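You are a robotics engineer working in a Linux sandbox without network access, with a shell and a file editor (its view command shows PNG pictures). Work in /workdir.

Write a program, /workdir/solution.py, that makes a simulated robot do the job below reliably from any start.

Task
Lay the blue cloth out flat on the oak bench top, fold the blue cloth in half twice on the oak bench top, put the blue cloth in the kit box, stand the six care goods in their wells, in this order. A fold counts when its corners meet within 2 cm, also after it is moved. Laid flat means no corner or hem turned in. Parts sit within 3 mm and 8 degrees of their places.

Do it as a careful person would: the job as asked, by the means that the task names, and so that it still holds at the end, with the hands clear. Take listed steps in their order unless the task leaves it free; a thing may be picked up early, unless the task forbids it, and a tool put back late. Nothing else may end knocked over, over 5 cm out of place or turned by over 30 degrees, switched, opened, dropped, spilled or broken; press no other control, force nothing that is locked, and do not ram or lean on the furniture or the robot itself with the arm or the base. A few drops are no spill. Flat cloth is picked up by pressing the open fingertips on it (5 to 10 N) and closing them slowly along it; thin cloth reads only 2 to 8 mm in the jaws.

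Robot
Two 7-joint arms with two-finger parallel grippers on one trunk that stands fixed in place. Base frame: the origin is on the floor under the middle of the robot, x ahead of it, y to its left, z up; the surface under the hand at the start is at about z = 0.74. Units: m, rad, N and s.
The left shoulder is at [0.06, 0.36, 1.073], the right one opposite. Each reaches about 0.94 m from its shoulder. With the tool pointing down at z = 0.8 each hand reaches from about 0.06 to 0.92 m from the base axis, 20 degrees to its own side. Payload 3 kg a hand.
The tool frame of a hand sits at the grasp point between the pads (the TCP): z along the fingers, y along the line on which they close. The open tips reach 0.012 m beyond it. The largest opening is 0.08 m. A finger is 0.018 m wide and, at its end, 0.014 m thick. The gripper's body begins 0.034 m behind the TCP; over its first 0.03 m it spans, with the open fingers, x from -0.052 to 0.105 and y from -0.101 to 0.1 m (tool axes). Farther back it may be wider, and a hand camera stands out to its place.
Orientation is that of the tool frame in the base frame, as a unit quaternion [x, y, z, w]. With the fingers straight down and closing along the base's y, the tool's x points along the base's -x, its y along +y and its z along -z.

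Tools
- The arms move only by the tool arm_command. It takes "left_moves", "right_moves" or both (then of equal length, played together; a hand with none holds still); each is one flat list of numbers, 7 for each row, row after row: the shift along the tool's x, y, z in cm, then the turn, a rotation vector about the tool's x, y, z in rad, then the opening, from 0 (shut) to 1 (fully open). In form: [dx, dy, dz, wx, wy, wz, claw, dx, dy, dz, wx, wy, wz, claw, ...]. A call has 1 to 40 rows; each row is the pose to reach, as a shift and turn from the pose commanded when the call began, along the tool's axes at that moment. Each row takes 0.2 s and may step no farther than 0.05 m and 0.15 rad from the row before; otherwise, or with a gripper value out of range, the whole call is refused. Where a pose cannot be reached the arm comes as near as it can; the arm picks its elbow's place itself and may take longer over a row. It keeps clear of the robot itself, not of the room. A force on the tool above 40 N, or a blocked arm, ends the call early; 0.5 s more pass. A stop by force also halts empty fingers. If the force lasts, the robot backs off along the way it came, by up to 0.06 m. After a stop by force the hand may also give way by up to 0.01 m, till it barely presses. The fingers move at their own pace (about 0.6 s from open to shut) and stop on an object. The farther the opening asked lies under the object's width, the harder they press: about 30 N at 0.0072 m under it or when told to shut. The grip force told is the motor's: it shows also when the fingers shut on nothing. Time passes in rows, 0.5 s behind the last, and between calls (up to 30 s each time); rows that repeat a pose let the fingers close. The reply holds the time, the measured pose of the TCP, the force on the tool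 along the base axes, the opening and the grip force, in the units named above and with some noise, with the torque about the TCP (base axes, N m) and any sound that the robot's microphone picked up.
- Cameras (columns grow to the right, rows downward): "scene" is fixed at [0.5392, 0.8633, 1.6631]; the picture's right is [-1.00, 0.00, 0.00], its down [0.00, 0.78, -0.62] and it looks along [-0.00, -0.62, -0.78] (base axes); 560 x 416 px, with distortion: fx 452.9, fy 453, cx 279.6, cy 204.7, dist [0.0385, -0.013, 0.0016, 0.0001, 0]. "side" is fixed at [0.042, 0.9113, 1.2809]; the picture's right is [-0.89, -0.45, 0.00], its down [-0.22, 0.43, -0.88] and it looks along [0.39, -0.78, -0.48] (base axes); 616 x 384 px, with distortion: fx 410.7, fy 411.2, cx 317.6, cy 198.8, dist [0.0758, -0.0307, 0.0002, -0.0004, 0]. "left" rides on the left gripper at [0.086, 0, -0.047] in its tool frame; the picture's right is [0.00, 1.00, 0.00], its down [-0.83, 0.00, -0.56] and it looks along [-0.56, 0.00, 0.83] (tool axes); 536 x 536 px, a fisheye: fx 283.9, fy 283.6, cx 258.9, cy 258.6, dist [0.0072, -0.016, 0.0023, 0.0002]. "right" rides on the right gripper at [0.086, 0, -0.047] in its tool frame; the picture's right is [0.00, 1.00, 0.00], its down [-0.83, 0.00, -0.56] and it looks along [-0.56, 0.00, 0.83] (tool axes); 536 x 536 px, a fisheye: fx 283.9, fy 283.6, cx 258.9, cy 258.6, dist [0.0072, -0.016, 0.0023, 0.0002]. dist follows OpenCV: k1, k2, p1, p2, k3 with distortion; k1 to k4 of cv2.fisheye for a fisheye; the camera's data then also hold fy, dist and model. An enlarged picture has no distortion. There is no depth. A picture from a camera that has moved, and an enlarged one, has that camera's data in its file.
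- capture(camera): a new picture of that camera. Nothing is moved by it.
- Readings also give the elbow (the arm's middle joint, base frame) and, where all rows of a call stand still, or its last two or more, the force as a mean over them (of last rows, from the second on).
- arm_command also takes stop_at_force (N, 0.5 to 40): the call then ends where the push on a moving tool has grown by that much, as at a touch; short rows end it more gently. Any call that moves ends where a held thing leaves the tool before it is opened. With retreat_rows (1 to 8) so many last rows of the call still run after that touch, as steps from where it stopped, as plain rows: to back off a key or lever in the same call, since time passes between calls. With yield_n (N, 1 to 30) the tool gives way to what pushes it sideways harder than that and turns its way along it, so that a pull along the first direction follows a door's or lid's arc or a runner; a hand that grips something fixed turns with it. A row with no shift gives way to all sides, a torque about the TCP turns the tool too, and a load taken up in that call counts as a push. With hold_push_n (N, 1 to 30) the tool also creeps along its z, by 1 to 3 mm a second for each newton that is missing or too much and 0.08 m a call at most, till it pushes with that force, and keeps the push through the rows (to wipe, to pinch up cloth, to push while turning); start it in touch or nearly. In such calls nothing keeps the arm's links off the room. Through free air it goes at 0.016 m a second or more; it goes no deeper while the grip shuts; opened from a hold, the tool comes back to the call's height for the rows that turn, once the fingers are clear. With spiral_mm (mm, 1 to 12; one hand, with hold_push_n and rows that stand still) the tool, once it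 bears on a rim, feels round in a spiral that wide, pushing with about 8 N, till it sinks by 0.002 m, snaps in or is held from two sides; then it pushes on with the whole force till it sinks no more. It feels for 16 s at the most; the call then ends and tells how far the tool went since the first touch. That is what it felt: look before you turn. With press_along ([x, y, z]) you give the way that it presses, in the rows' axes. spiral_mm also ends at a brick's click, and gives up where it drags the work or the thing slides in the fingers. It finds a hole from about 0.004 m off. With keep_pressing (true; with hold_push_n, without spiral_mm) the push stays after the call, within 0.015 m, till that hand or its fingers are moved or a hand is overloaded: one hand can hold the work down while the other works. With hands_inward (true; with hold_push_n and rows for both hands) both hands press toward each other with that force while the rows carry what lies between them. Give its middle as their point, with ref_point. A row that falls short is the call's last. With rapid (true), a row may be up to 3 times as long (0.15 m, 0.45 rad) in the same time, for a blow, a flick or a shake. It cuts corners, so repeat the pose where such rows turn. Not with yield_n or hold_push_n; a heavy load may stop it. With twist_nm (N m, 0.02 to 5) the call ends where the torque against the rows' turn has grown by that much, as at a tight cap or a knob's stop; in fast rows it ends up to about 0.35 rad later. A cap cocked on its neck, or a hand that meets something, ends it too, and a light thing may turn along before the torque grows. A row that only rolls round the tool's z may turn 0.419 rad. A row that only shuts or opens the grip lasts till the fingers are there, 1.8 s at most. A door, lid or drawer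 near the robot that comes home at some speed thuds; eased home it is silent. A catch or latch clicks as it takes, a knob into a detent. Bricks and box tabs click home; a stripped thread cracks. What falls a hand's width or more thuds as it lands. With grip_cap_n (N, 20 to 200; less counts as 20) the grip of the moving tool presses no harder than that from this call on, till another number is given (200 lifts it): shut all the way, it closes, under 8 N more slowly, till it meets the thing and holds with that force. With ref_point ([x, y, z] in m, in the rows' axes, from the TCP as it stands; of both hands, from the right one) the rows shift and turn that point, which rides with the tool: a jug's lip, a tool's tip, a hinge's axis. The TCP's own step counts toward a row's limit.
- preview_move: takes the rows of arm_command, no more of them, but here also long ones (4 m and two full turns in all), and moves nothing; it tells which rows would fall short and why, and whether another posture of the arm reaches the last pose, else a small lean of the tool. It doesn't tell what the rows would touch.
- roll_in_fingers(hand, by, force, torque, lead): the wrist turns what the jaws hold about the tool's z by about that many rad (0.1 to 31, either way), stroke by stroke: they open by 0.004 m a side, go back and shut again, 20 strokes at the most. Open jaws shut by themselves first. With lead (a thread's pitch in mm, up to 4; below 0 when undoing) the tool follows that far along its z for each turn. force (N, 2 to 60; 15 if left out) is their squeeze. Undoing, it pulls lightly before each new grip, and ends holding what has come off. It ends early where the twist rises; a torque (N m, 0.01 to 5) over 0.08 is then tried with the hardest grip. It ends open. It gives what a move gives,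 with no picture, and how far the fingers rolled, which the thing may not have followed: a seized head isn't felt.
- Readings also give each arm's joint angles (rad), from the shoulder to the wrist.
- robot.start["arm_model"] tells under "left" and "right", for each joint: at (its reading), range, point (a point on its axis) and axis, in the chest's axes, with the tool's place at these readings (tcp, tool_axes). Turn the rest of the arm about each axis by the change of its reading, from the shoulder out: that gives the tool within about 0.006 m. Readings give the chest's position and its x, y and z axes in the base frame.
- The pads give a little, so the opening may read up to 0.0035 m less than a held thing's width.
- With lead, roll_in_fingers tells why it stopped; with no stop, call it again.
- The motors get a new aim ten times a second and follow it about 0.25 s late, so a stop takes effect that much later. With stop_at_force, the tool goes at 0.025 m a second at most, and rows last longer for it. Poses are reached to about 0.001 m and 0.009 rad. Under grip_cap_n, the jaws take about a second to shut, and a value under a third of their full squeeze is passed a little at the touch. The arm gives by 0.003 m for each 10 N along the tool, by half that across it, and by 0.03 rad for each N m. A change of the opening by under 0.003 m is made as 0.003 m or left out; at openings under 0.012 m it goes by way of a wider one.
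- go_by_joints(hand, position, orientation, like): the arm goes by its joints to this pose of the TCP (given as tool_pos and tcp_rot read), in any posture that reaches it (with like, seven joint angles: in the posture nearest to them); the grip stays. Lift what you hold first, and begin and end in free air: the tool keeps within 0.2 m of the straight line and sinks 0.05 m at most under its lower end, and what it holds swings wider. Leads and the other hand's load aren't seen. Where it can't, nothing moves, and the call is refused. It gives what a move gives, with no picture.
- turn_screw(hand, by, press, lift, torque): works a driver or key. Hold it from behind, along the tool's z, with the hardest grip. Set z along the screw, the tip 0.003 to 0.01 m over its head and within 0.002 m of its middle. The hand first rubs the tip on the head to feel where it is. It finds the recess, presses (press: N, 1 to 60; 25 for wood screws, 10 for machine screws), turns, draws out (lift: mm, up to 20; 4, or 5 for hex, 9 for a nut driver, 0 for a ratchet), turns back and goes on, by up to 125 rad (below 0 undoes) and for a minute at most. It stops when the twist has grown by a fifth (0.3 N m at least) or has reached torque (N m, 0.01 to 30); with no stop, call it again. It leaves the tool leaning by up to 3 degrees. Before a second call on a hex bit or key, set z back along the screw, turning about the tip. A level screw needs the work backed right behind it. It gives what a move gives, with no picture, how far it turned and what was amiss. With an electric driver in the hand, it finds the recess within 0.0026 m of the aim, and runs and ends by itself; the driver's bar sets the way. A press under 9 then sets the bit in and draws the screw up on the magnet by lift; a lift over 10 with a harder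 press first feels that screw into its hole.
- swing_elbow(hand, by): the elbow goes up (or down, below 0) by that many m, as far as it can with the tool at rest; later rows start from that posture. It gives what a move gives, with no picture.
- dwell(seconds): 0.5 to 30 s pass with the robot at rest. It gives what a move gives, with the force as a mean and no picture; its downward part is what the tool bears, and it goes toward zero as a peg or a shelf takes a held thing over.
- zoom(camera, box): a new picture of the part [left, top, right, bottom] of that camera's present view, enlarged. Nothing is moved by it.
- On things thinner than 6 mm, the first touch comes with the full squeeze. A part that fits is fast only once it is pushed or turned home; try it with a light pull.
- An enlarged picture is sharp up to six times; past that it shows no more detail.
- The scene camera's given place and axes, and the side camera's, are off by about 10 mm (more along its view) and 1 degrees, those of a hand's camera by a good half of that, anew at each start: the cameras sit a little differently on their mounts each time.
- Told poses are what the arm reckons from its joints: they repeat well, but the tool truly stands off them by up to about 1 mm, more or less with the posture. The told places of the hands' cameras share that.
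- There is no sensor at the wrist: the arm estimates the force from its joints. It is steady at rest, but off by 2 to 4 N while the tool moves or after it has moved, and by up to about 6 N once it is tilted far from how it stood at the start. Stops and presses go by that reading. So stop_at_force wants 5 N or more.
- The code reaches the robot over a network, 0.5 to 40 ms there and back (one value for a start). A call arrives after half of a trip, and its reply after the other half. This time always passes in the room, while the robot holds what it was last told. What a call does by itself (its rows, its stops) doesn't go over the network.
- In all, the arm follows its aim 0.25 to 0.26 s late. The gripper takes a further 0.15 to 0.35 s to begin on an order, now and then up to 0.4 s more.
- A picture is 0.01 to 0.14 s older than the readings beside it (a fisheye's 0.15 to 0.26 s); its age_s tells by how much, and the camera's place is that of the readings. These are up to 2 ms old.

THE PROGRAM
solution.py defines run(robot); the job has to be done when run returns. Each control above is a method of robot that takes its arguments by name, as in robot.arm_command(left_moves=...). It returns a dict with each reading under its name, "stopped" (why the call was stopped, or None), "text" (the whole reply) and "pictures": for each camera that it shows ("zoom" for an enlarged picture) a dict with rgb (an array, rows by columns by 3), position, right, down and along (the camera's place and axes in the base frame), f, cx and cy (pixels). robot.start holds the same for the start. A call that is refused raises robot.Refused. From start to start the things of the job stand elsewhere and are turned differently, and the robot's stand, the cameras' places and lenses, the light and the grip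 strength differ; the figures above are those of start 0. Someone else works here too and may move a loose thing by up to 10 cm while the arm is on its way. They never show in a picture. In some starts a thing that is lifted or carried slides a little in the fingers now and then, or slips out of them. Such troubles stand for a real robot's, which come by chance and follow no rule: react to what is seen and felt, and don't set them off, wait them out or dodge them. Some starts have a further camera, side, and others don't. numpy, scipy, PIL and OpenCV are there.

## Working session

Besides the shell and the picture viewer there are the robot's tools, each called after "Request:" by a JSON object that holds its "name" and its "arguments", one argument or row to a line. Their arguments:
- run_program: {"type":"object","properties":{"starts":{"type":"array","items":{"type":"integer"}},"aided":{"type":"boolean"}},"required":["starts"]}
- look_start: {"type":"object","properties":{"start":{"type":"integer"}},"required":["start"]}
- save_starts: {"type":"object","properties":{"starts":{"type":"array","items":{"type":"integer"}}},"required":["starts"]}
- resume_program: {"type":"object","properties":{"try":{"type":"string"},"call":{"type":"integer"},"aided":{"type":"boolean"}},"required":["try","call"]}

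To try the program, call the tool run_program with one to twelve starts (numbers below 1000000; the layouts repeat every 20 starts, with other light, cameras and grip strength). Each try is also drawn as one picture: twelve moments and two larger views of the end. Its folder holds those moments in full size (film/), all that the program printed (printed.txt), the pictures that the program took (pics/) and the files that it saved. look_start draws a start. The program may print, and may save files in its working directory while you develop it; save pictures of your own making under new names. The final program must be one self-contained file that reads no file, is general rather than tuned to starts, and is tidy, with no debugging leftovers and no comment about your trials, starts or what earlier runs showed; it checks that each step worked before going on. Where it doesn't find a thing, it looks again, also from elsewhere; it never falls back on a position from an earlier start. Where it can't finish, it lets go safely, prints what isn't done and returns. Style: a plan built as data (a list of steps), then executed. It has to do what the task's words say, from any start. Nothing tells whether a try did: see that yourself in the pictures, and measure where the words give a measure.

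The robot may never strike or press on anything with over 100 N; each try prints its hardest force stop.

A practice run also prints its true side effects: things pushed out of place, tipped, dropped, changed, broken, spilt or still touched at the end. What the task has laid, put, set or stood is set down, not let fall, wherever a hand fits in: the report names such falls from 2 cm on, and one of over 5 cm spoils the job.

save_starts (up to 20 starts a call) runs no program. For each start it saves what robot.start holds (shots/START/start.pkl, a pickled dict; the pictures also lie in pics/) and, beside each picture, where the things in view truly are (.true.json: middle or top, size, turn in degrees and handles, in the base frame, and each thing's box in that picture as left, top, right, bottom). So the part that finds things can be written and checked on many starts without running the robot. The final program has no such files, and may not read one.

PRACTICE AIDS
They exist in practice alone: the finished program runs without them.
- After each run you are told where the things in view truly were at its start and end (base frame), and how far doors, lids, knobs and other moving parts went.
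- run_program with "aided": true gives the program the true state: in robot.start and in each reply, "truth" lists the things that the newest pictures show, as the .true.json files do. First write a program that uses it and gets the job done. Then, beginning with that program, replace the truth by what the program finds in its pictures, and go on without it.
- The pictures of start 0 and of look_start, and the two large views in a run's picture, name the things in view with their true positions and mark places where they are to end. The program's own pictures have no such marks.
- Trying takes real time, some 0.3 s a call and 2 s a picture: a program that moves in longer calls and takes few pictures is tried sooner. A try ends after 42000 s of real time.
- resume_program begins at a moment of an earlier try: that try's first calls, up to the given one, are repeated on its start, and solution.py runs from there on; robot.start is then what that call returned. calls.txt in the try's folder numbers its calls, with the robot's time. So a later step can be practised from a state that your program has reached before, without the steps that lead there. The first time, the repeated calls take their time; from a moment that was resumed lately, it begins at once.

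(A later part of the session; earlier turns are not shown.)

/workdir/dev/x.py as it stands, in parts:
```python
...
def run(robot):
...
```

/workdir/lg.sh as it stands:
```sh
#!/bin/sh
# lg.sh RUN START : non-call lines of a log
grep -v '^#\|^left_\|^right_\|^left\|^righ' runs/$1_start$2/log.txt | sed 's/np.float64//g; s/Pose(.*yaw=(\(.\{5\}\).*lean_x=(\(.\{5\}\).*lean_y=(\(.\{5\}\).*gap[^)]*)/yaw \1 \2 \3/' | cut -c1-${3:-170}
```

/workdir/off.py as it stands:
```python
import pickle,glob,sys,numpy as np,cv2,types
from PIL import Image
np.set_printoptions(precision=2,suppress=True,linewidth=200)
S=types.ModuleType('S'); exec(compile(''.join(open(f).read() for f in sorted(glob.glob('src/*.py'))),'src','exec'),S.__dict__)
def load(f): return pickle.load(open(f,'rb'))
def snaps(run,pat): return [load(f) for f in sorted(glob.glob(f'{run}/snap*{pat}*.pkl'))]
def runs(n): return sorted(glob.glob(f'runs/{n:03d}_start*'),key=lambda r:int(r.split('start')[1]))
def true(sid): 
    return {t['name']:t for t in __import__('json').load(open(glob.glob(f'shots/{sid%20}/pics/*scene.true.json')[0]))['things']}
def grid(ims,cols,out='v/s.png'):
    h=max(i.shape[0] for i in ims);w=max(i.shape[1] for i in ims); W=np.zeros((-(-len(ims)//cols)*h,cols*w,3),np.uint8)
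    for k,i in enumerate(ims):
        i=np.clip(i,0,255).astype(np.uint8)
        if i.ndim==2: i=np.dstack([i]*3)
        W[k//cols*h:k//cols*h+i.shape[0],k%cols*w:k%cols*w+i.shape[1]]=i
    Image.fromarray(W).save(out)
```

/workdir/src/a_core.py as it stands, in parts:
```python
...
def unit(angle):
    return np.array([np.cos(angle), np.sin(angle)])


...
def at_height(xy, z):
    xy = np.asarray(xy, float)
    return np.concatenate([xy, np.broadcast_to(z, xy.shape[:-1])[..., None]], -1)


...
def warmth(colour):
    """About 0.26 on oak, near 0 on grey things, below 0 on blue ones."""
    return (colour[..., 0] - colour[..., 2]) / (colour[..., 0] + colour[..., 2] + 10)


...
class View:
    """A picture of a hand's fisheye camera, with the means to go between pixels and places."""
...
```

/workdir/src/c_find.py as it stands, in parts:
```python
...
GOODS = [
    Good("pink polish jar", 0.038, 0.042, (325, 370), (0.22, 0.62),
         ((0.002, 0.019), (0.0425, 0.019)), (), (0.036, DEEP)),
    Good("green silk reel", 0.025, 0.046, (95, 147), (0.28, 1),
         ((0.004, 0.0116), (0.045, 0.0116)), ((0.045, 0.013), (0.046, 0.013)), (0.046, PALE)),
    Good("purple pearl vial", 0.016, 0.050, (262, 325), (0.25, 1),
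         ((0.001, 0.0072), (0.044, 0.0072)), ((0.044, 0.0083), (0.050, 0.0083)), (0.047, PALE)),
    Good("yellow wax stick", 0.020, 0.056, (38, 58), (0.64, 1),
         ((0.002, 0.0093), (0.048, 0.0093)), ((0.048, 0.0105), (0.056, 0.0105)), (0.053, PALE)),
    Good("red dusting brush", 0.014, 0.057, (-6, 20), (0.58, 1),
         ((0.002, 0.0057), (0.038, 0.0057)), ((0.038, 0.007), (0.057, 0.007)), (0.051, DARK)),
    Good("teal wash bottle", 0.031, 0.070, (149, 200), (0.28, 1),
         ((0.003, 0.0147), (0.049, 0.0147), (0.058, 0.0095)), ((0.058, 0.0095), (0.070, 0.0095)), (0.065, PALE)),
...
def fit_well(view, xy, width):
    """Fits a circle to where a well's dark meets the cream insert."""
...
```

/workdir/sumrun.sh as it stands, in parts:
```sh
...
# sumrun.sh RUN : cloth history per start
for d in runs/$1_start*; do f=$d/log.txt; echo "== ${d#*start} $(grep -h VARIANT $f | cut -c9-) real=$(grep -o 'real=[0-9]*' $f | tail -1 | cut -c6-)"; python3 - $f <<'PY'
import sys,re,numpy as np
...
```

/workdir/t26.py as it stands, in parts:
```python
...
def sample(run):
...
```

View /workdir/v/s.png

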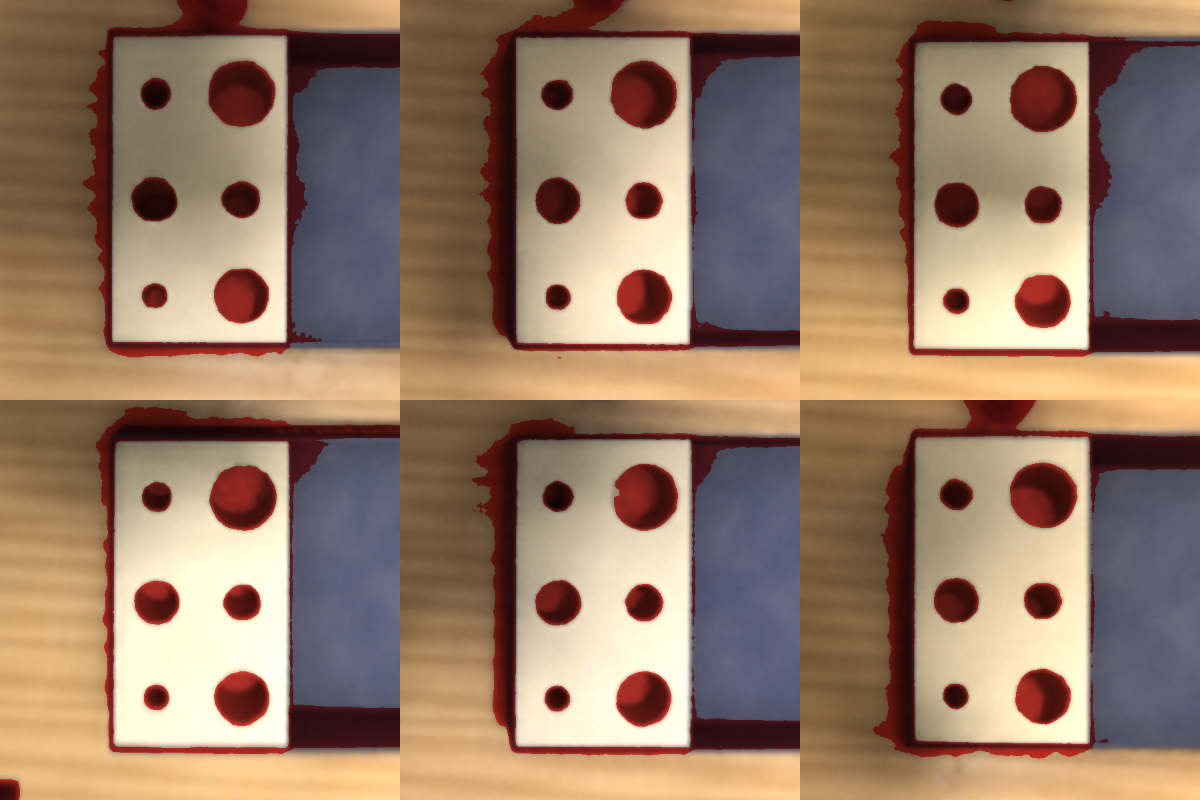

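```bash
cd /workdir; cat > t30.py <<'E'
from off import *
from multiprocessing import Pool
def work(run):
    out=[]
    for f in sorted(glob.glob(run+'/snap*look-the-bench_right.pkl'))[4:10]:
        d=load(f); T={t['name']:t for t in d['truth']}
        if 'navy kit box' not in T: continue
        v=S.View(d['pic'],d['mount']); around=np.array(T['navy kit box']['centre'][:2])+[0,-.05]; low,high=around-.22,around+.22; grain=.0004
        if v.origin[2]>1.0: continue
        plan=v.plan(low,high,S.INSERT_Z,grain); grey=plan.mean(-1); size=int(0.044/grain)|1
        rim=cv2.blur(cv2.morphologyEx(grey,cv2.MORPH_CLOSE,np.ones((size,size))),(15,15)); dark=(grey<.8*rim).astype(np.uint8)
        _,labels,stats,centres=cv2.connectedComponentsWithStats(dark)
        for k,((_,_,w,h,area),c) in enumerate(zip(stats[1:],centres[1:])):
            width=2*grain*np.sqrt(area/np.pi); xy=low+grain*c[::-1]
            if .011<width<.048 and .62<area/max(w,h)**2<.86:
                xy,wd,ok=S.fit_well(v,xy,width); sp=S.unit(np.linspace(0,6.28,48)).T; a=v.sample(v.colour,S.at_height((xy+sp*(wd/2+.004))[None],S.INSERT_Z))[0]
                ins=abs(xy[0]-around[0])<.085 and abs(xy[1]-around[1]+.035)<.06
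                out.append((int(run.split('start')[1]),ins,ok,*np.percentile(S.warmth(a),[20,80]),np.percentile(a[:,1]/a[:,0],20),np.percentile(a[:,1],20),np.percentile((grey/rim)[labels==k+1],85),wd*1000))
    return out
R=np.array(sum(Pool(4).map(work,runs(37)+runs(39)),[]),float)
for s in np.unique(R[:,0]):
    r=R[(R[:,0]==s)&(R[:,1]==1)]; print(int(s),len(r),int(r[:,2].sum()),'warm %.3f..%.3f g/r>%.3f g>%.0f inner %.2f'%(r[:,3].min(),r[:,4].max(),r[:,5].min(),r[:,6].min(),r[:,7].max()))
print(R[R[:,1]==0][:30])
E
nproc; time python3 t30.py
```

```text
2
20 24 24 warm 0.055..0.123 g/r>0.923 g>142 inner 0.68
21 24 24 warm 0.081..0.114 g/r>0.937 g>127 inner 0.71
22 30 26 warm 0.087..0.157 g/r>0.896 g>115 inner 0.72
23 24 24 warm 0.076..0.103 g/r>0.941 g>147 inner 0.68
24 24 24 warm 0.076..0.105 g/r>0.946 g>132 inner 0.72
25 24 24 warm 0.072..0.099 g/r>0.943 g>152 inner 0.67
27 24 24 warm 0.081..0.108 g/r>0.946 g>129 inner 0.71
32 24 24 warm 0.080..0.108 g/r>0.943 g>129 inner 0.69
33 24 24 warm 0.084..0.109 g/r>0.941 g>121 inner 0.69
36 24 24 warm 0.037..0.131 g/r>0.932 g>128 inner 0.72
37 24 24 warm 0.077..0.103 g/r>0.944 g>155 inner 0.70
48 24 24 warm 0.073..0.095 g/r>0.957 g>148 inner 0.70
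49 24 24 warm 0.071..0.103 g/r>0.956 g>128 inner 0.70
50 24 24 warm 0.084..0.110 g/r>0.939 g>121 inner 0.71
51 36 19 warm 0.078..0.161 g/r>0.899 g>117 inner 0.71
52 24 24 warm 0.078..0.104 g/r>0.939 g>135 inner 0.70
53 24 24 warm 0.078..0.102 g/r>0.950 g>148 inner 0.72
54 24 24 warm 0.070..0.113 g/r>0.941 g>124 inner 0.69
56 24 24 warm 0.075..0.108 g/r>0.940 g>122 inner 0.69
57 24 24 warm 0.077..0.118 g/r>0.930 g>150 inner 0.69
58 24 24 warm 0.053..0.102 g/r>0.938 g>171 inner 0.68
[[ 22.     0.     0.     0.13   0.26   0.81 149.56   0.72  44.77]
 [ 23.     0.     0.     0.24   0.28   0.79 109.13   0.73  24.2 ]
 [ 24.     0.     0.     0.11   0.26   0.81  52.46   0.79  40.12]
 [ 25.     0.     0.    -0.07   0.26   0.81  90.92   0.72  39.7 ]
 [ 25.     0.     0.     0.18   0.24   0.76 111.87   0.72  15.88]
 [ 27.     0.     0.     0.08   0.23   0.83  50.09   0.76  10.84]
 [ 33.     0.     0.     0.2    0.24   0.66 153.98   0.7   35.76]
 [ 37.     0.     0.     0.09   0.25   0.82  49.39   0.59  45.  ]
 [ 48.     0.     0.     0.1    0.25   0.81  46.62   0.57  45.66]
 [ 48.     0.     0.     0.08   0.26   0.81  36.57   0.59  25.59]
 [ 49.     0.     0.    -0.     0.05   0.99  42.97   0.79  15.82]
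 [ 51.     0.     0.     0.1    0.3    0.78 100.48   0.77  28.14]
 [ 52.     0.     0.     0.08   0.26   0.82 178.79   0.74  23.25]
 [ 53.     0.     0.     0.21   0.24   0.65 152.15   0.73  37.24]
 [ 54.     0.     0.     0.18   0.25   0.81 167.45   0.77  21.99]
 [ 56.     0.     0.     0.04   0.27   0.8  128.56   0.72  25.75]
 [ 58.     0.     0.     0.09   0.25   0.8   57.87   0.64  39.64]]/workdir/t30.py:18: RuntimeWarning: invalid value encountered in divide
  out.append((int(run.split('start')[1]),ins,ok,*np.percentile(S.warmth(a),[20,80]),np.percentile(a[:,1]/a[:,0],20),np.percentile(a[:,1],20),np.percentile((grey/rim)[labels==k+1],85),wd*1000))
/workdir/t30.py:18: RuntimeWarning: invalid value encountered in divide
  out.append((int(run.split('start')[1]),ins,ok,*np.percentile(S.warmth(a),[20,80]),np.percentile(a[:,1]/a[:,0],20),np.percentile(a[:,1],20),np.percentile((grey/rim)[labels==k+1],85),wd*1000))
/workdir/t30.py:18: RuntimeWarning: invalid value encountered in divide
  out.append((int(run.split('start')[1]),ins,ok,*np.percentile(S.warmth(a),[20,80]),np.percentile(a[:,1]/a[:,0],20),np.percentile(a[:,1],20),np.percentile((grey/rim)[labels==k+1],85),wd*1000))
/workdir/t30.py:18: RuntimeWarning: invalid value encountered in divide
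  out.append((int(run.split('start')[1]),ins,ok,*np.percentile(S.warmth(a),[20,80]),np.percentile(a[:,1]/a[:,0],20),np.percentile(a[:,1],20),np.percentile((grey/rim)[labels==k+1],85),wd*1000))

real	0m19.278s
user	0m28.655s
sys	0m3.978s
```

```bash
cd /workdir; for s in 49 54 56 57 58; do echo == $s; grep -E '^check|^FAILED' runs/039_start$s/log.txt | cut -c1-90 | tr '\n' ';' | sed 's/check //g; s/pink polish //g; s/green silk //g; s/purple pearl //g; s/yellow wax //g; s/red dusting //g; s/teal wash //g' | cut -c1-900; echo; done; ls runs/039_start49 | grep have | head -3;  ls runs/039_start54 | grep have | head -2; ls runs/039_start57 | grep have | head -2
```

```text
== 49
jar [-22.  71.] 1;reel [-45.  23.] 1;vial None 1;stick [-13.  30.] 1;brush [-27. -10.] 1;bottle [1. 0.] 1;FAILED not every good stands in its well;jar [-2.  2.] 0;reel [-7.  0.] 0;vial None 0;stick [-4. -2.] 0;brush [ 1. -3.] 0;bottle [-0. -2.] 0;

== 54
jar [-19.  77.] 1;reel [-45.  29.] 1;vial None 1;stick [-11.  35.] 1;brush [-29.  -5.] 1;bottle [0. 2.] 1;FAILED not every good stands in its well;jar [-1.  3.] 0;reel [-5.  0.] 0;vial [-5.  0.] 0;stick [-3. -0.] 0;brush [ 3. -2.] 0;bottle [ 0. -1.] 0;

== 56
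FAILED the quarters do not lie on each other;FAILED the halves do not lie on each other;FAILED the quarters do not lie on each other;FAILED the cloth has not stayed folded;jar [-22.  71.] 1;reel [-44.  23.] 1;vial [-47.  57.] 1;stick [-13.  31.] 1;brush [-26. -10.] 1;bottle [ 1. -1.] 1;FAILED not every good stands in its well;jar [-13.  38.] 0;reel [-37.  -8.] 0;vial None 0;stick [-6. -1.] 0;brush [-19. -44.] 0;bottle [ 10. -34.] 0;FAILED not every good stands in its well;FAILED stopped on the way: stopped in row 5 (right hand): the force on the tool passed its;FAILED the brush is not to be seen;FAILED the brush is not to be seen;FAILED the brush is not to be seen;FAILED the brush is not to be seen;FAILED the brush is not to be seen;FAILED the brush is not to be seen;jar [ -3. -22.] 0;reel [  4. -11.] 0;vial [  3. -21.] 0;stick [ -5. -11.] 0;brush [14. -2.] 0;bottle [1. 0.] 0;FAILED not 

== 57
FAILED out of time;FAILED skipped;FAILED skipped;FAILED skipped;jar [-22.  72.] 1;reel [-43.  25.] 1;vial [-49.  64.] 1;stick [-11.  34.] 1;brush [-25.  -7.] 1;bottle [3. 1.] 1;FAILED not every good stands in its well;FAILED the jar was not where it had been seen;FAILED the jar was not where it had been seen;FAILED the jar was not where it had been seen;FAILED the jar was not where it had been seen;FAILED the jar was not where it had been seen;FAILED the jar was not where it had been seen;FAILED stopped on the way: stopped in row 5 (right hand): the force on the tool passed its;FAILED there is no room round the well of the stick;FAILED there is no room round the well of the stick;FAILED there is no room round the well of the stick;FAILED there is no room round the well of the stick;FAILED there is no room round the well of the stick;jar [-42.  61.] 1;reel [-53. -34.] 1;vial [-91.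  27.] 1

== 58
FAILED the jar was not where it had been seen;FAILED the quarters do not lie on each other;FAILED the quarters do not lie on each other;FAILED the cloth has not stayed folded;jar [-18.  69.] 0;reel [-45.  25.] 0;vial [-44.  63.] 0;stick [-13.  32.] 0;brush [-29.  -8.] 0;bottle [-1. -1.] 0;FAILED not every good stands in its well;jar [-4. -6.] 0;reel [-6. -2.] 0;vial [-6. -4.] 0;stick [-7. -2.] 0;brush [ 2. -2.] 0;bottle [-2. -1.] 0;

snap060_see_have-good-well_right.pkl
snap061_see_have-good-well_right.pkl
snap076_see_have-good-well_right.pkl
snap065_see_have-good-well_right.pkl
snap066_see_have-good-well_right.pkl
snap067_see_have-good-well_right.pkl
snap068_see_have-good-well_right.pkl
```

```bash
cd /workdir; grep -n 'STOP' runs/039_start*/log.txt | grep -v 'stop_at_force\|hold_push' | sed 's/runs.039_start//; s/log.txt.//; s/F=[^S]*STOP/STOP/; s/real=[0-9]* //' | cut -c1-250 | head -30; echo; ./lg.sh 039 53 130 | sed -n '1,34p'
```

```text
48/42:#32  n=17  clk=47.3 R=[0.4181, -0.2185, 0.9007, 0.8379, 0.0016, -0.0037] STOP stopped in row 10 (right hand): the held thing left the tool; the commanded pose is now the measured one
48/123:#88  n=13  clk=114.4 R=[0.3527, -0.013, 0.9002, 0.972, -0.0036, 0.0026] STOP stopped in row 4 (right hand): the held thing left the tool; the commanded pose is now the measured one
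48/624:#470  n=12  clk=854.2 L=[0.5598, 0.3798, 1.0203, 0.0, -0.002, 0.004] STOP stopped in row 9 (right hand): the arm was blocked (forearm on something outside); the commanded pose is now the measured one
48/634:#478  n=8  clk=868.6 L=[0.5596, 0.3797, 1.0191, 0.0, -0.002, 0.004] STOP stopped in row 5 (right hand): the arm was blocked (forearm on something outside); the commanded pose is now the measured one
48/644:#486  n=8  clk=884.2 L=[0.56, 0.3794, 1.0207, 0.002, -0.0, 0.006] STOP stopped in row 5 (right hand): the arm was blocked (forearm on something outside); the commanded pose is now the measured one
48/654:#494  n=8  clk=899.4 L=[0.56, 0.3807, 1.0198, -0.0, 0.004, 0.0] STOP stopped in row 6 (right hand): the arm was blocked; the commanded pose is now the measured one
48/664:#502  n=8  clk=915.6 L=[0.5608, 0.3797, 1.0206, -0.0, -0.006, -0.004] STOP stopped in row 6 (right hand): the arm was blocked; the commanded pose is now the measured one
48/674:#510  n=8  clk=932.2 L=[0.5605, 0.3792, 1.02, 0.0, -0.006, -0.004] STOP stopped in row 8 (right hand): the arm was blocked (forearm on something outside); the commanded pose is now the measured one
48/773:#591  n=5  clk=1069.8 R=[0.6155, 0.1129, 0.8853, 0.7859, 0.0037, 0.0015] STOP stopped in row 5 (right hand): the held thing left the tool; the commanded pose is now the measured one
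48/890:#680  n=8  clk=1219.2 L=[0.5597, 0.3798, 1.0197, -0.002, 0.004, -0.004] STOP stopped in row 7 (right hand): the arm was blocked (forearm on something outside); the commanded pose is now the measured one
48/900:#688  n=8  clk=1235.1 L=[0.5604, 0.38, 1.0198, -0.002, -0.006, -0.002] STOP stopped in row 7 (right hand): the arm was blocked (forearm on something outside); the commanded pose is now the measured one
48/910:#696  n=8  clk=1250.5 L=[0.5607, 0.38, 1.0192, -0.002, -0.002, -0.006] STOP stopped in row 7 (right hand): the arm was blocked (forearm on something outside); the commanded pose is now the measured one
48/920:#704  n=8  clk=1266.4 L=[0.5606, 0.3804, 1.02, -0.002, -0.006, 0.002] STOP stopped in row 7 (right hand): the arm was blocked (forearm on something outside); the commanded pose is now the measured one
48/930:#712  n=8  clk=1282.8 L=[0.56, 0.3787, 1.0199, 0.0, -0.002, 0.0] STOP stopped in row 7 (right hand): the arm was blocked; the commanded pose is now the measured one
48/971:#736  n=8  clk=1321.8 L=[0.5601, 0.3803, 1.0201, -0.006, -0.0, -0.002] STOP stopped in row 7 (right hand): the arm was blocked (forearm on something outside); the commanded pose is now the measured one
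48/981:#744  n=8  clk=1337.3 L=[0.5606, 0.3799, 1.0191, 0.002, 0.002, 0.006] STOP stopped in row 7 (right hand): the arm was blocked (forearm on something outside); the commanded pose is now the measured one
48/991:#752  n=8  clk=1352.8 L=[0.5603, 0.3797, 1.0196, -0.006, -0.004, -0.006] STOP stopped in row 7 (right hand): the arm was blocked (forearm on something outside); the commanded pose is now the measured one
48/1001:#760  n=8  clk=1368.3 L=[0.5603, 0.3799, 1.02, -0.004, 0.002, -0.0] STOP stopped in row 7 (right hand): the arm was blocked; the commanded pose is now the measured one
48/1011:#768  n=8  clk=1383.8 L=[0.56, 0.3802, 1.0198, 0.006, 0.0, 0.0] STOP stopped in row 6 (right hand): the arm was blocked (forearm on something outside); the commanded pose is now the measured one
50/103:#81  n=1  clk=138.3 L=[0.5732, 0.1047, 0.7537, 0.054, 0.0022, -0.0059] STOP stopped in row 1 (left hand): the arm was blocked (forearm on the other arm); the commanded pose is now the measured one
53/42:#33  n=11  clk=45.6 R=[0.5845, -0.2517, 0.8999, 0.4478, -0.0009, 0.0039] STOP stopped in row 5 (right hand): the held thing left the tool; the commanded pose is now the measured one
56/652:#478  n=5  clk=891.1 R=[0.5511, -0.5383, 0.7817, 0.3336, -0.0043, 0.0013] STOP stopped in row 5 (right hand): the force on the tool passed its limit at 40 N (the readings are from after the stop); the commanded pose is now the measured one
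57/255:#189  n=1  clk=431.2 L=[0.421, 0.149, 0.7544, -0.0, 0.002, 0.0] STOP stopped in row 1 (left hand): the arm was blocked (arm near the other arm); the commanded pose is now the measured one
57/678:#495  n=5  clk=872.0 R=[0.557, -0.2363, 0.7762, 0.3273, 0.003, 0.0066] STOP stopped in row 5 (right hand): the force on the tool passed its limit at 43 N (the readings are from after the stop); the commanded pose is now the measured one

VARIANT pair=0,force=20
STEP look over the bench call 0
edges [ 0.4384  1.1425 -0.6414  0.5647] bay [ 0.7034 -0.22  ] work [0.6209 0.08  ]
STEP get the pink polish jar out of the cloth's way call 20
STEP get the green silk reel out of the cloth's way call 20
STEP get the purple pearl vial out of the cloth's way call 20
found purple pearl vial stands fit 0.82 err [-1.8 -0.4  0. ] tilt 0 yaw -31.0 0
pick purple pearl vial [0.775  0.5482 0.     0.    ] (0.016, 0.035, 0, None) free 0.027000000000000024
found purple pearl vial stands fit 0.85 err [-2.2 -2.1  0. ] tilt 0 yaw -31.0 0
FAILED stopped on the way: stopped in row 5 (right hand): the held thing left the tool; the commanded pose is now the measured one
STEP get the purple pearl vial out of the cloth's way call 34
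found purple pearl vial lies fit 0.81 err [-1.9 -1.7 -3.6] tilt 90 yaw -27.0 64
pick purple pearl vial [0.7545 1.1122 0.     0.    ] (0.016, 0.0145, 0, 0.0) free 0.01835939307645772
found purple pearl vial lies fit 0.88 err [-0.4  0.8 -3.6] tilt 90 yaw -27.0 64
STEP get the yellow wax stick out of the cloth's way call 57
STEP get the red dusting brush out of the cloth's way call 57
STEP get the teal wash bottle out of the cloth's way call 57
STEP lay the cloth out flat call 57
SHAPE 0 area 0.28 frame [186 200] miss 61 | open 0.29 top 0.793 [ 81  87 197 152 150 123] [[-60, 46], [-7, -13], [-22, -98], [90, 
TOW False 0 []
hold {'left': 0.0028}
SHAPE 1 area 0.231 frame [169 169] miss 41 | open 0.23 top 0.795 [ 78  90 156 129 100  67] [[-55, 29], [18, 2], [-37, -70], [74, 4
LAY False 0 [array([ 0.6534,  0.135 ,  0.758 , -2.114 ]), array([0.5678, 0.0257, 0.758 , 0.6023])]
hold {'left': 0.0018, 'right': 0.0016}
stretched 0.219
SHAPE 2 area 0.798 frame [271 278] miss 38 | open 0.78 top 0.775 [256 271 262 193 357 334] [[-84, 143], [-146, -106], [122, -149],
LAY False 0 [array([0.5156, 0.0136, 0.758 , 0.6044]), array([ 0.7511, -0.0324,  0.758 ,  2.3583])]
hold {'left': 0.0018, 'right': 0.0018}
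stretched 0.236
SHAPE 3 area 0.824 frame [277 286] miss 25 [285 253 272 244] [358 388] | open 0.82 top 0.768 [242 284 253 276 390 356] [[122, 149]
SMOOTH [10, 0] [array([ 0.5125,  0.2014,  0.758 , -0.8331]), array([0.6868, 0.0096, 0.758 , 2.3085])]
SHAPE 4 area 0.98 frame [287 293] miss 9 [277 282 284 286] [394 406] | open 0.96 top 0.748 [283 284 280 284 396 403] [[143, 138], 
SMOOTH [0, 0] [array([ 0.7036,  0.2046,  0.758 , -2.3705]), array([ 0.4925, -0.0005,  0.758 ,  0.7711])]
SHAPE 5 area 0.998 frame [289 289] miss 6 [284 282 287 286] [405 401] | open 0.99 top 0.749 [285 286 283 285 407 398] [[147, 141],
```

```bash
cd /workdir; ./lg.sh 039 48 130 | sed -n '1,42p' | grep -v '^SHAPE\|^hold'; cat runs/039_start48/printed.txt | cut -c1-200 | uniq -c | head -20
```

```text
VARIANT pair=1,force=20
STEP look over the bench call 0
edges [ 0.1876  0.8899 -0.5404  0.6602] bay [ 0.4545 -0.1199] work [0.55   0.1686]
STEP get the pink polish jar out of the cloth's way call 20
STEP get the green silk reel out of the cloth's way call 20
STEP get the purple pearl vial out of the cloth's way call 20
STEP get the yellow wax stick out of the cloth's way call 20
found yellow wax stick stands fit 0.9 err [-0.1 -0.5  0. ] tilt 0 yaw -146.0 0
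pick yellow wax stick [ 0.775   1.8497 -0.      0.    ] (0.02, 0.035, 0, None) free 0.014458190485177387
found yellow wax stick stands fit 0.93 err [ 0.6 -1.3  0. ] tilt 0 yaw -146.0 0
FAILED stopped on the way: stopped in row 10 (right hand): the held thing left the tool; the commanded pose is now the measured on
STEP get the yellow wax stick out of the cloth's way call 33
found yellow wax stick lies fit 0.65 err [  6.2  -1.2 -14.2] tilt 56 yaw 164.0 -170
pick yellow wax stick [ 0.7573  1.7529 -0.      0.    ] (0.056, 0.0145, 0, 1.5707963267948966) free 0.009256547165905404
found yellow wax stick lies fit 0.51 err [ -0.5  14.  -14.2] tilt 56 yaw 164.0 -170
FAILED the yellow wax stick was not where it had been seen
STEP get the yellow wax stick out of the cloth's way call 44
found yellow wax stick lies fit 0.66 err [  7.7  -0.4 -12.3] tilt 56 yaw 164.0 -177
pick yellow wax stick [ 0.7592  1.6269 -0.      0.    ] (0.056, 0.0145, 0, 1.5707963267948966) free 0.011217350329557618
found yellow wax stick lies fit 0.57 err [  3.   10.9 -12.3] tilt 56 yaw 164.0 -177
FAILED the yellow wax stick was not where it had been seen
STEP get the yellow wax stick out of the cloth's way call 55
found yellow wax stick lies fit 0.67 err [  6.3  -0.1 -22.9] tilt 56 yaw 164.0 -175
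pick yellow wax stick [0.7486 0.0844 0.     0.    ] (0.02, 0.0145, 0, 3.141592653589793) free -0.004228552846484369
FAILED there is no room round the yellow wax stick
STEP get the yellow wax stick out of the cloth's way call 64
found yellow wax stick lies fit 0.66 err [  6.4  -1.5 -17.2] tilt 56 yaw 164.0 -168
pick yellow wax stick [ 0.7543  1.7735 -0.      0.    ] (0.056, 0.0145, 0, 1.5707963267948966) free 0.006299081346405
found yellow wax stick lies fit 0.48 err [ -5.5  23.7 -17.2] tilt 56 yaw 164.0 -168
FAILED the yellow wax stick was not where it had been seen
STEP get the red dusting brush out of the cloth's way call 76
STEP get the teal wash bottle out of the cloth's way call 76
found teal wash bottle stands fit 0.86 err [ 0.4 -1.9  0. ] tilt 0 yaw 47.0 0
pick teal wash bottle [0.78   1.2002 0.     0.    ] (0.031, 0.04000000000000001, 0, None) free 0.04800000000000004
found teal wash bottle stands fit 0.91 err [ 1.1 -0.9  0. ] tilt 0 yaw 47.0 0
FAILED stopped on the way: stopped in row 4 (right hand): the held thing left the tool; the commanded pose is now the measured one
STEP get the teal wash bottle out of the cloth's way call 89
found teal wash bottle lies fit 0.94 err [-0.4 -2.8  2.8] tilt 90 yaw -14.0 75
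pick teal wash bottle [0.7555 1.3165 0.     0.    ] (0.031, 0.0155, 0, 0.0) free 0.043664973034791776
found teal wash bottle lies fit 0.96 err [ 0.1 -3.4  2.8] tilt 90 yaw -14.0 75
STEP lay the cloth out flat call 112
      1 could not get the yellow wax stick out of the cloth's way: stopped on the way: stopped in row 10 (right hand): the held thing left the tool; the commanded pose is now the measured one
      2 could not get the yellow wax stick out of the cloth's way: the yellow wax stick was not where it had been seen
      1 could not get the yellow wax stick out of the cloth's way: there is no room round the yellow wax stick
      1 could not get the yellow wax stick out of the cloth's way: the yellow wax stick was not where it had been seen
      1 could not get the teal wash bottle out of the cloth's way: stopped on the way: stopped in row 4 (right hand): the held thing left the tool; the commanded pose is now the measured one
      1 could not lay the cloth out flat: out of time
      1 could not fold the cloth in half: skipped
      1 could not fold the cloth in half again: skipped
      1 could not put the cloth in the kit box: skipped
      1 could not stand the pink polish jar in its well: the pink polish jar was not where it had been seen
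      1 could not stand the yellow wax stick in its well: stopped on the way: stopped in row 9 (right hand): the arm was blocked (forearm on something outside); the commanded pose is now the measured one
      2 could not stand the yellow wax stick in its well: stopped on the way: stopped in row 5 (right hand): the arm was blocked (forearm on something outside); the commanded pose is now the measured one
      2 could not stand the yellow wax stick in its well: stopped on the way: stopped in row 6 (right hand): the arm was blocked; the commanded pose is now the measured one
      1 could not stand the yellow wax stick in its well: stopped on the way: stopped in row 8 (right hand): the arm was blocked (forearm on something outside); the commanded pose is now the measured one
      1 could not stand the teal wash bottle in its well: stopped on the way: stopped in row 5 (right hand): the held thing left the tool; the commanded pose is now the measured one
      1 could not have every good in its well: not every good stands in its well
      1 could not stand the yellow wax stick in its well: the yellow wax stick is not to be seen
      4 could not stand the yellow wax stick in its well: stopped on the way: stopped in row 7 (right hand): the arm was blocked (forearm on something outside); the commanded pose is now the measured one
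      1 could not stand the yellow wax stick in its well: stopped on the way: stopped in row 7 (right hand): the arm was blocked; the commanded pose is now the measured one
      1 could not have every good in its well: not every good stands in its well
```

```bash
cd /workdir; for s in 55 59; do echo == $s; ./lg.sh 039 $s 400 | sed -n '/^CALL/,$p;/^edges/p' | sed -E 's/(pink polish|green silk|purple pearl|yellow wax|red dusting|teal wash) //g; s/in its well call.*//; s/(\.[0-9]{3})[0-9]+/\1/g' | grep -v '^check\|^well' | cut -c1-110 | awk '!s[$0]++' | head -62; done
```

```text
== 55
edges [ 0.439  1.140 -0.638  0.560] bay [ 0.704 -0.217] work [0.622 0.08  ]
CALL 123
STEP stand the jar 
found jar stands fit 0.94 err [1.6 0.6 0. ] tilt 0 yaw -15.0 0
pick jar [ 0.775  3.116 -0.     0.   ] (0.038, 0.035, 0, None) free 0.011
found jar stands fit 0.78 err [-2.5  0.7  0. ] tilt 0 yaw -15.0 0
seat jar short 0.099 off [-0.400 -0.793 ]
STEP stand the reel 
found reel lies fit 0.93 err [ 0.3 -1.5 -2.8] tilt 90 yaw 0.0 91
LAYOUT
pick reel [ 0.775  1.587 -0.      0.    ] (0.025, 0.014, 0, 0.0) free -0.000
found reel lies fit 0.72 err [-1.1 15.9 -2.8] tilt 90 yaw 0.0 91
FAILED the reel was not where it had been seen
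found reel lies fit 0.92 err [ 0.4  1.3 -2.4] tilt 90 yaw 0.0 -89
pick reel [ 0.775  1.589 -0.      0.    ] (0.025, 0.014, 0, 3.141) free 0.000
found reel lies fit 0.95 err [-0.9  4.9 -2.4] tilt 90 yaw 0.0 -89
FAILED the fingers do not fit round the reel
found reel lies fit 0.93 err [ 0.2  1.  -3.1] tilt 90 yaw 0.0 -89
pick reel [ 0.774  1.586 -0.      0.    ] (0.025, 0.014, 0, 3.141) free -0.000
found reel lies fit 0.96 err [-1.2  3.6 -3.1] tilt 90 yaw 0.0 -89
found reel lies fit 0.92 err [ 0.4  1.6 -2.4] tilt 90 yaw 0.0 -89
pick reel [ 0.775  1.590 -0.      0.    ] (0.025, 0.014, 0, 3.141) free 0.000
found reel lies fit 0.96 err [-0.8  3.9 -2.4] tilt 90 yaw 0.0 -89
found reel lies fit 0.93 err [ 0.4  0.8 -2.7] tilt 90 yaw 0.0 -89
pick reel [ 0.775  1.585 -0.      0.    ] (0.025, 0.014, 0, 3.141) free -0.000
found reel lies fit 0.96 err [-0.9  4.3 -2.7] tilt 90 yaw 0.0 -89
found reel lies fit 0.92 err [ 0.3  0.7 -2.7] tilt 90 yaw 0.0 -89
pick reel [ 0.775  1.592 -0.      0.    ] (0.025, 0.014, 0, 3.141) free -0.000
found reel lies fit 0.95 err [-0.9  4.1 -2.7] tilt 90 yaw 0.0 -89
STEP stand the vial 
found vial lies fit 0.78 err [ 3.7  0.5 -5.2] tilt 90 yaw -93.0 176
RAISE [ 0.553 -0.438  0.757   3.072  0.829 -0.057  0.032 ]
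TEXT right hand out of reach, approached as far as the arm can: row 7 (row 7: joint 6 at its end (1 is at the 
FAILED the right hand fell short
found vial lies fit 0.8 err [ 3.9  0.4 -6.4] tilt 90 yaw -93.0 176
RAISE [ 0.553 -0.438  0.757   3.068  0.829  -0.060  0.032 ]
found vial lies fit 0.79 err [ 2.7  0.8 -3.3] tilt 90 yaw -93.0 176
RAISE [ 0.552 -0.437  0.757   3.070  0.829 -0.059  0.032 ]
found vial lies fit 0.79 err [ 3.5  0.6 -4.5] tilt 90 yaw -93.0 176
RAISE [ 0.553  -0.438  0.757   3.071  0.829 -0.058  0.032 ]
found vial lies fit 0.8 err [ 3.5  0.7 -4.9] tilt 90 yaw -93.0 175
RAISE [ 0.553  -0.437  0.757   3.061  0.828 -0.066  0.032 ]
found vial lies fit 0.8 err [ 3.6  0.2 -5. ] tilt 90 yaw -93.0 176
STEP stand the stick 
found stick lies fit 0.78 err [ 2.4  3.1 -3.1] tilt 90 yaw 148.0 -121
pick stick [0.775 1.021 0.     0.    ] (0.02, 0.014, 0, 3.141) free -0.002
found stick lies fit 0.87 err [ 1.9  4.2 -3.1] tilt 90 yaw 148.0 -121
FAILED the fingers do not fit round the stick
found stick lies fit 0.8 err [ 3.   2.7 -4.5] tilt 90 yaw 148.0 -122
pick stick [0.774  1.016 0.     0.    ] (0.02, 0.014, 0, 3.141) free -0.002
found stick lies fit 0.88 err [ 2.5  5.1 -4.5] tilt 90 yaw 148.0 -122
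found stick lies fit 0.78 err [ 2.4  2.7 -2.8] tilt 90 yaw 148.0 -122
pick stick [0.775 1.013 0.     0.    ] (0.02, 0.014, 0, 3.141) free -0.001
found stick lies fit 0.85 err [ 1.7  4.1 -2.8] tilt 90 yaw 148.0 -122
found stick lies fit 0.8 err [ 2.6  2.  -4.9] tilt 90 yaw 148.0 -122
pick stick [0.773 1.011 0.     0.    ] (0.02, 0.014, 0, 3.141) free -0.002
found stick lies fit 0.87 err [ 3.3  6.  -4.9] tilt 90 yaw 148.0 -122
found stick lies fit 0.79 err [ 2.7  2.9 -4.2] tilt 90 yaw 148.0 -121
pick stick [0.774 1.022 0.     0.    ] (0.02, 0.014, 0, 3.141) free -0.001
found stick lies fit 0.89 err [ 2.6  5.3 -4.2] tilt 90 yaw 148.0 -121
found stick lies fit 0.79 err [ 2.9  2.6 -3.2] tilt 90 yaw 148.0 -122
pick stick [0.775 1.011 0.     0.    ] (0.02, 0.014, 0, 3.141) free -0.000
== 59
edges [ 0.291  0.990 -0.687  0.510] bay [ 0.554 -0.268] work [0.55 0.08]
CALL 123
STEP stand the jar 
found jar stands fit 0.95 err [0.2 0.2 0. ] tilt 0 yaw 14.0 0
pick jar [0.775  0.360 0.     0.    ] (0.038, 0.035, 0, None) free 0.016
found jar stands fit 0.95 err [2.4 1.1 0. ] tilt 0 yaw 14.0 0
seat jar short 0.499 off [0.192 0.163]
STEP stand the reel 
found reel lies fit 0.93 err [1.3 0.4 0.5] tilt 90 yaw 55.0 145
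LAYOUT
pick reel [ 0.755 -0.612  0.163 -0.115 ] (0.025, 0.015, 0.2, 3.141) free 0.005
found reel lies fit 0.94 err [ 3.  -0.6  0.5] tilt 90 yaw 55.0 145
found reel lies fit 0.94 err [-0.2  0.1 -0.3] tilt 90 yaw 111.0 21
pick reel [0.754 0.375 0.     0.    ] (0.025, 0.014, 0, 0.0) free 0.048
found reel lies fit 0.72 err [14.8  5.5 -0.3] tilt 90 yaw 111.0 21
FAILED the reel was not where it had been seen
found reel lies fit 0.91 err [-0.3  0.2  0.1] tilt 90 yaw 111.0 22
found reel lies fit 0.72 err [13.4  5.6  0.1] tilt 90 yaw 111.0 22
found reel lies fit 0.92 err [-0.5  0.1 -0.3] tilt 90 yaw 111.0 22
pick reel [0.754 0.381 0.     0.    ] (0.025, 0.014, 0, 0.0) free 0.048
found reel lies fit 0.72 err [14.6  5.5 -0.3] tilt 90 yaw 111.0 22
found reel lies fit 0.94 err [ 0.2  0.3 -1.6] tilt 90 yaw 111.0 21
pick reel [0.754 0.374  0.     0.    ] (0.025, 0.014, 0, 0.0) free 0.048
found reel lies fit 0.72 err [15.2  6.  -1.6] tilt 90 yaw 111.0 21
found reel lies fit 0.9 err [-0.9 -0.6  1.7] tilt 90 yaw 111.0 22
pick reel [0.754 0.382  0.     0.    ] (0.025, 0.014, 0, 0.0) free 0.048
found reel lies fit 0.72 err [12.5  4.9  1.7] tilt 90 yaw 111.0 22
found reel lies fit 0.93 err [-0.5 -0.2 -0.2] tilt 90 yaw 111.0 22
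pick reel [0.754 0.380 0.     0.    ] (0.025, 0.014, 0, 0.0) free 0.048
found reel lies fit 0.72 err [14.4  5.8 -0.2] tilt 90 yaw 111.0 22
STEP stand the vial 
found vial lies fit 0.86 err [-0.7 -0.7  4.8] tilt 90 yaw 0.0 90
pick vial [ 0.754  1.576 -0.      0.    ] (0.016, 0.014, 0, 0.0) free 0.022
found vial lies fit 0.91 err [ 0.9 -1.8  4.8] tilt 90 yaw 0.0 90
found vial lies fit 0.85 err [ 1.7 -1.   4.4] tilt 90 yaw 88.0 179
RAISE [ 0.652  0.018  0.757   3.121  0.831  -0.016  0.032 ]
found vial lies fit 0.85 err [-0.8  0.   4.4] tilt 90 yaw 88.0 179
found vial stands fit 0.74 err [0.8 0.6 0. ] tilt 0 yaw -95.0 0
pick vial [0.775  0.642 0.     0.    ] (0.016, 0.035, 0, None) free 0.033
found vial stands fit 0.87 err [1.3 0.8 0. ] tilt 0 yaw -95.0 0
seat vial short 19.799 off [-1.044  0.377]
FAILED the vial did not go into its well
found vial stands fit 0.8 err [2.1 1.  0. ] tilt 0 yaw -152.0 0
pick vial [ 0.775  -0.295  0.     -0.    ] (0.016, 0.035, 0, None) free 0.023
found vial stands fit 0.84 err [1.1 0.9 0. ] tilt 0 yaw -152.0 0
seat vial short 10.099 off [ 0.616 -0.845]
STEP stand the stick 
found stick lies fit 0.92 err [-1.4 -2.5  3.3] tilt 90 yaw 154.0 64
pick stick [ 0.755 -0.447 -0.180  0.086] (0.056, 0.015, -0.2, 1.570) free 0.016
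found stick lies fit 0.94 err [ 0.3 -1.6  3.3] tilt 90 yaw 154.0 64
found stick lies fit 0.92 err [3.6 0.  0.5] tilt 90 yaw -93.0 177
RAISE [ 0.661  0.025  0.759   3.094  0.863 -0.040  0.036 ]
found stick lies fit 0.86 err [-0.1 -0.1  0.5] tilt 90 yaw -93.0 177
found stick stands fit 0.83 err [ 0.5 -0.6  0. ] tilt 0 yaw 139.0 0
pick stick [0.775 0.641 0.    0.   ] (0.02, 0.035, 0, None) free 0.035
found stick stands fit 0.92 err [-0.4 -0.   0. ] tilt 0 yaw 139.0 0
seat stick short 1.399 off [ 0.752 -0.158]
STEP stand the brush 
found brush lies fit 0.67 err [1.6 1.7 2.4] tilt 89 yaw 86.0 177
pick brush [0.780 1.522 0.     0.    ] (0.057, 0.014, 0, 1.570) free 0.005
found brush lies fit 0.79 err [ 3.5 -0.2  2.4] tilt 89 yaw 86.0 177
found brush lies fit 0.89 err [2.1 0.3 2.1] tilt 89 yaw 87.0 178
```

```bash
cd /workdir; grep -h '^seat' runs/03[79]_start*/log.txt | awk '{printf "%s:%.0f ", $4,$6}' | fold -w 200; echo; grep -c spiral runs/03[79]_start*/log.txt | tr '\n' ' ' | sed 's/runs.03._start//g; s/.log.txt//g'; echo; grep -B6 -A1 'seat purple pearl vial short 1[09]' runs/039_start59/log.txt | cut -c1-240; grep -h '^well purple' runs/039_start59/log.txt | cut -c1-140; python3 - <<'E'
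import pickle
d=pickle.load(open('/workdir/shots/0/start.pkl','rb')); m=d['arm_model']['right']; print(m if not isinstance(m,dict) else {k:v for k,v in m.items()})
E
```

```text
jar:1 reel:1 vial:-1 stick:0 brush:-1 bottle:-0 jar:0 reel:1 vial:-1 stick:-0 brush:0 bottle:1 jar:-1 reel:-1 vial:-0 stick:-1 brush:16 bottle:-0 jar:-1 reel:0 vial:0 stick:-1 brush:-1 bottle:0 jar:0 
reel:1 vial:-1 stick:-1 brush:-1 bottle:-1 jar:0 reel:-0 vial:-1 stick:-1 brush:1 bottle:-0 jar:-3 reel:-1 stick:-0 brush:-1 bottle:-1 jar:0 reel:-0 vial:-0 stick:-0 brush:-0 bottle:0 jar:-1 reel:-1 v
ial:-1 stick:-1 brush:-1 bottle:-0 reel:0 vial:20 vial:0 brush:-1 bottle:0 jar:0 reel:0 stick:0 bottle:-1 jar:1 reel:-0 vial:-1 brush:-1 bottle:-1 jar:1 reel:-0 vial:-0 stick:-1 brush:-1 bottle:0 jar:
-1 jar:0 reel:-0 vial:2 stick:0 brush:0 bottle:1 jar:7 reel:1 reel:2 vial:1 stick:1 brush:1 bottle:1 jar:-1 reel:0 stick:-1 brush:0 bottle:0 jar:-1 reel:-0 vial:1 stick:1 brush:0 bottle:0 jar:0 jar:0 
bottle:-1 jar:0 reel:-1 vial:-0 stick:1 brush:-0 bottle:1 jar:3 stick:-0 jar:1 reel:0 bottle:-0 jar:0 reel:-0 vial:1 stick:0 brush:1 bottle:0 reel:0 vial:1 jar:-1 stick:1 bottle:1 jar:0 reel:-0 vial:-
0 stick:-0 brush:-1 bottle:1 jar:0 jar:0 vial:20 vial:10 stick:1 brush:1 bottle:1 
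20:0 21:6 22:5 23:3 24:3 25:3 27:3 28:0 32:1 33:6 36:3 37:1 48:4 49:4 50:3 51:0 52:0 53:3 54:2 55:1 56:7 57:4 58:6 59:2 
well purple pearl vial 0.0026382087409754173 [-0.4978  0.     -0.    ] slide 1.0000000000000009 fit 0.7339017660461913
#277  n=2  real=1273 clk=408.3 R=[0.4905, -0.4373, 0.9007, -0.4929, 0.0034, 0.0053] F=[0.2, -1.2, 0.2] o=0.0158 g=39.3
#278  n=3  real=1278 clk=409.4 R=[0.4907, -0.4383, 0.8232, -0.5011, -0.0029, -0.0034] F=[-1.4, -1.1, 0.3] o=0.0158 g=38.5
#279  n=1  real=1280 clk=410.1 R=[0.4907, -0.4383, 0.8232, -0.5011, -0.0044, -0.0009] F=[-1.3, -1.0, 0.4] o=0.0158 g=39.1
#280  n=20 {'stop_at_force': 6} real=1288 clk=412.1 R=[0.4903, -0.4375, 0.8115, -0.5011, 0.0039, -0.001] F=[-1.7, -0.2, 1.3] o=0.0158 g=39.3 STOP stopped in row 7 (right hand): the force on the tool changed by as much as was asked; the comm
#281  n=2 {'hold_push_n': 10, 'spiral_mm': 4, 'press_along': [0.0038741830081691696, -0.0009915349700990238, 0.9999920037502414]} real=1306 clk=416.2 R=[0.4895, -0.4375, 0.7988, -0.4992, -0.0058, 0.0015] F=[-1.5, -1.5, -0.7] o=0.0158 g=39.5
seat purple pearl vial short 19.79999999999993 off [-1.0441  0.3778]
FAILED the purple pearl vial did not go into its well
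--
well purple pearl vial 0.0012925872320049062 [-0.4935  0.     -0.    ] slide 1.0000000000000009 fit 0.6879743617426706
#303  n=2  real=1381 clk=442.4 R=[0.4904, -0.4387, 0.9, -0.4929, -0.001, -0.0039] F=[-0.8, -1.6, -0.6] o=0.0158 g=39.1
#304  n=3  real=1384 clk=443.6 R=[0.4898, -0.4395, 0.8237, -0.4929, -0.001, -0.0039] F=[-1.1, -1.0, 0.9] o=0.0158 g=38.9
#305  n=1  real=1386 clk=444.3 R=[0.4909, -0.439, 0.8236, -0.4929, -0.001, 0.0044] F=[-1.4, -0.9, 1.0] o=0.0158 g=38.9
#306  n=20 {'stop_at_force': 6} real=1399 clk=447.3 R=[0.4901, -0.4389, 0.7988, -0.4929, -0.001, 0.0044] F=[-1.7, -0.5, 0.0] o=0.0158 g=38.5 STOP stopped in row 12 (right hand): the force on the tool changed by as much as was asked; the com
#307  n=2 {'hold_push_n': 10, 'spiral_mm': 4, 'press_along': [-0.002914714610856613, -0.0033905047873887635, 0.9999900044080562]} real=1418 clk=450.5 R=[0.4907, -0.4398, 0.7891, -0.5035, -0.0103, -0.0159] F=[-0.1, -2.3, 0.4] o=0.0158 g=39.3
seat purple pearl vial short 10.099999999999998 off [ 0.6162 -0.8459]
#308  n=1  real=1424 clk=451.9 R=[0.4907, -0.4398, 0.789, -0.5035, -0.0122, -0.0154] F=[-0.6, -1.8, 0.7] o=0.0248 g=0.0
well purple pearl vial 0.0026382087409754173 [-0.4978  0.     -0.    ] slide 1.0000000000000009 fit 0.7339017660461913
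well purple pearl vial 0.0012925872320049062 [-0.4935  0.     -0.    ] slide 1.0000000000000009 fit 0.6879743617426706
{'at': [0.08622, 0.07173, -0.03595, 2.22634, 0.00349, 0.84334, 0.04817], 'range': [[-2.86234, 2.86234], [-1.72788, 1.72788], [-2.86234, 2.86234], [0.10472, 3.03687], [-2.86234, 2.86234], [-0.57596, 3.12414], [-3.64774, 2.07694]], 'point': [[0.06, -0.36, 0.0], [0.06, -0.36, 0.0], [0.0826, -0.358, 0.3152], [0.1648, -0.3539, 0.3093], [0.5061, -0.3372, 0.1156], [0.5061, -0.3372, 0.1156], [0.594, -0.333, 0.0086]], 'axis': [[0.0, 0.0, 1.0], [-0.0861, 0.9963, 0.0], [0.0714, 0.0062, 0.9974], [-0.0503, 0.9987, -0.0026], [0.7461, 0.0359, -0.6648], [-0.0479, 0.9989, 0.0001], [0.0002, 0.0001, -1.0]], 'slides': [False, False, False, False, False, False, False], 'tcp': [0.594, -0.333, -0.0914], 'tool_axes': [[-1.0, 0.0002, -0.0002], [0.0002, 1.0, 0.0001], [0.0002, 0.0001, -1.0]]}
```

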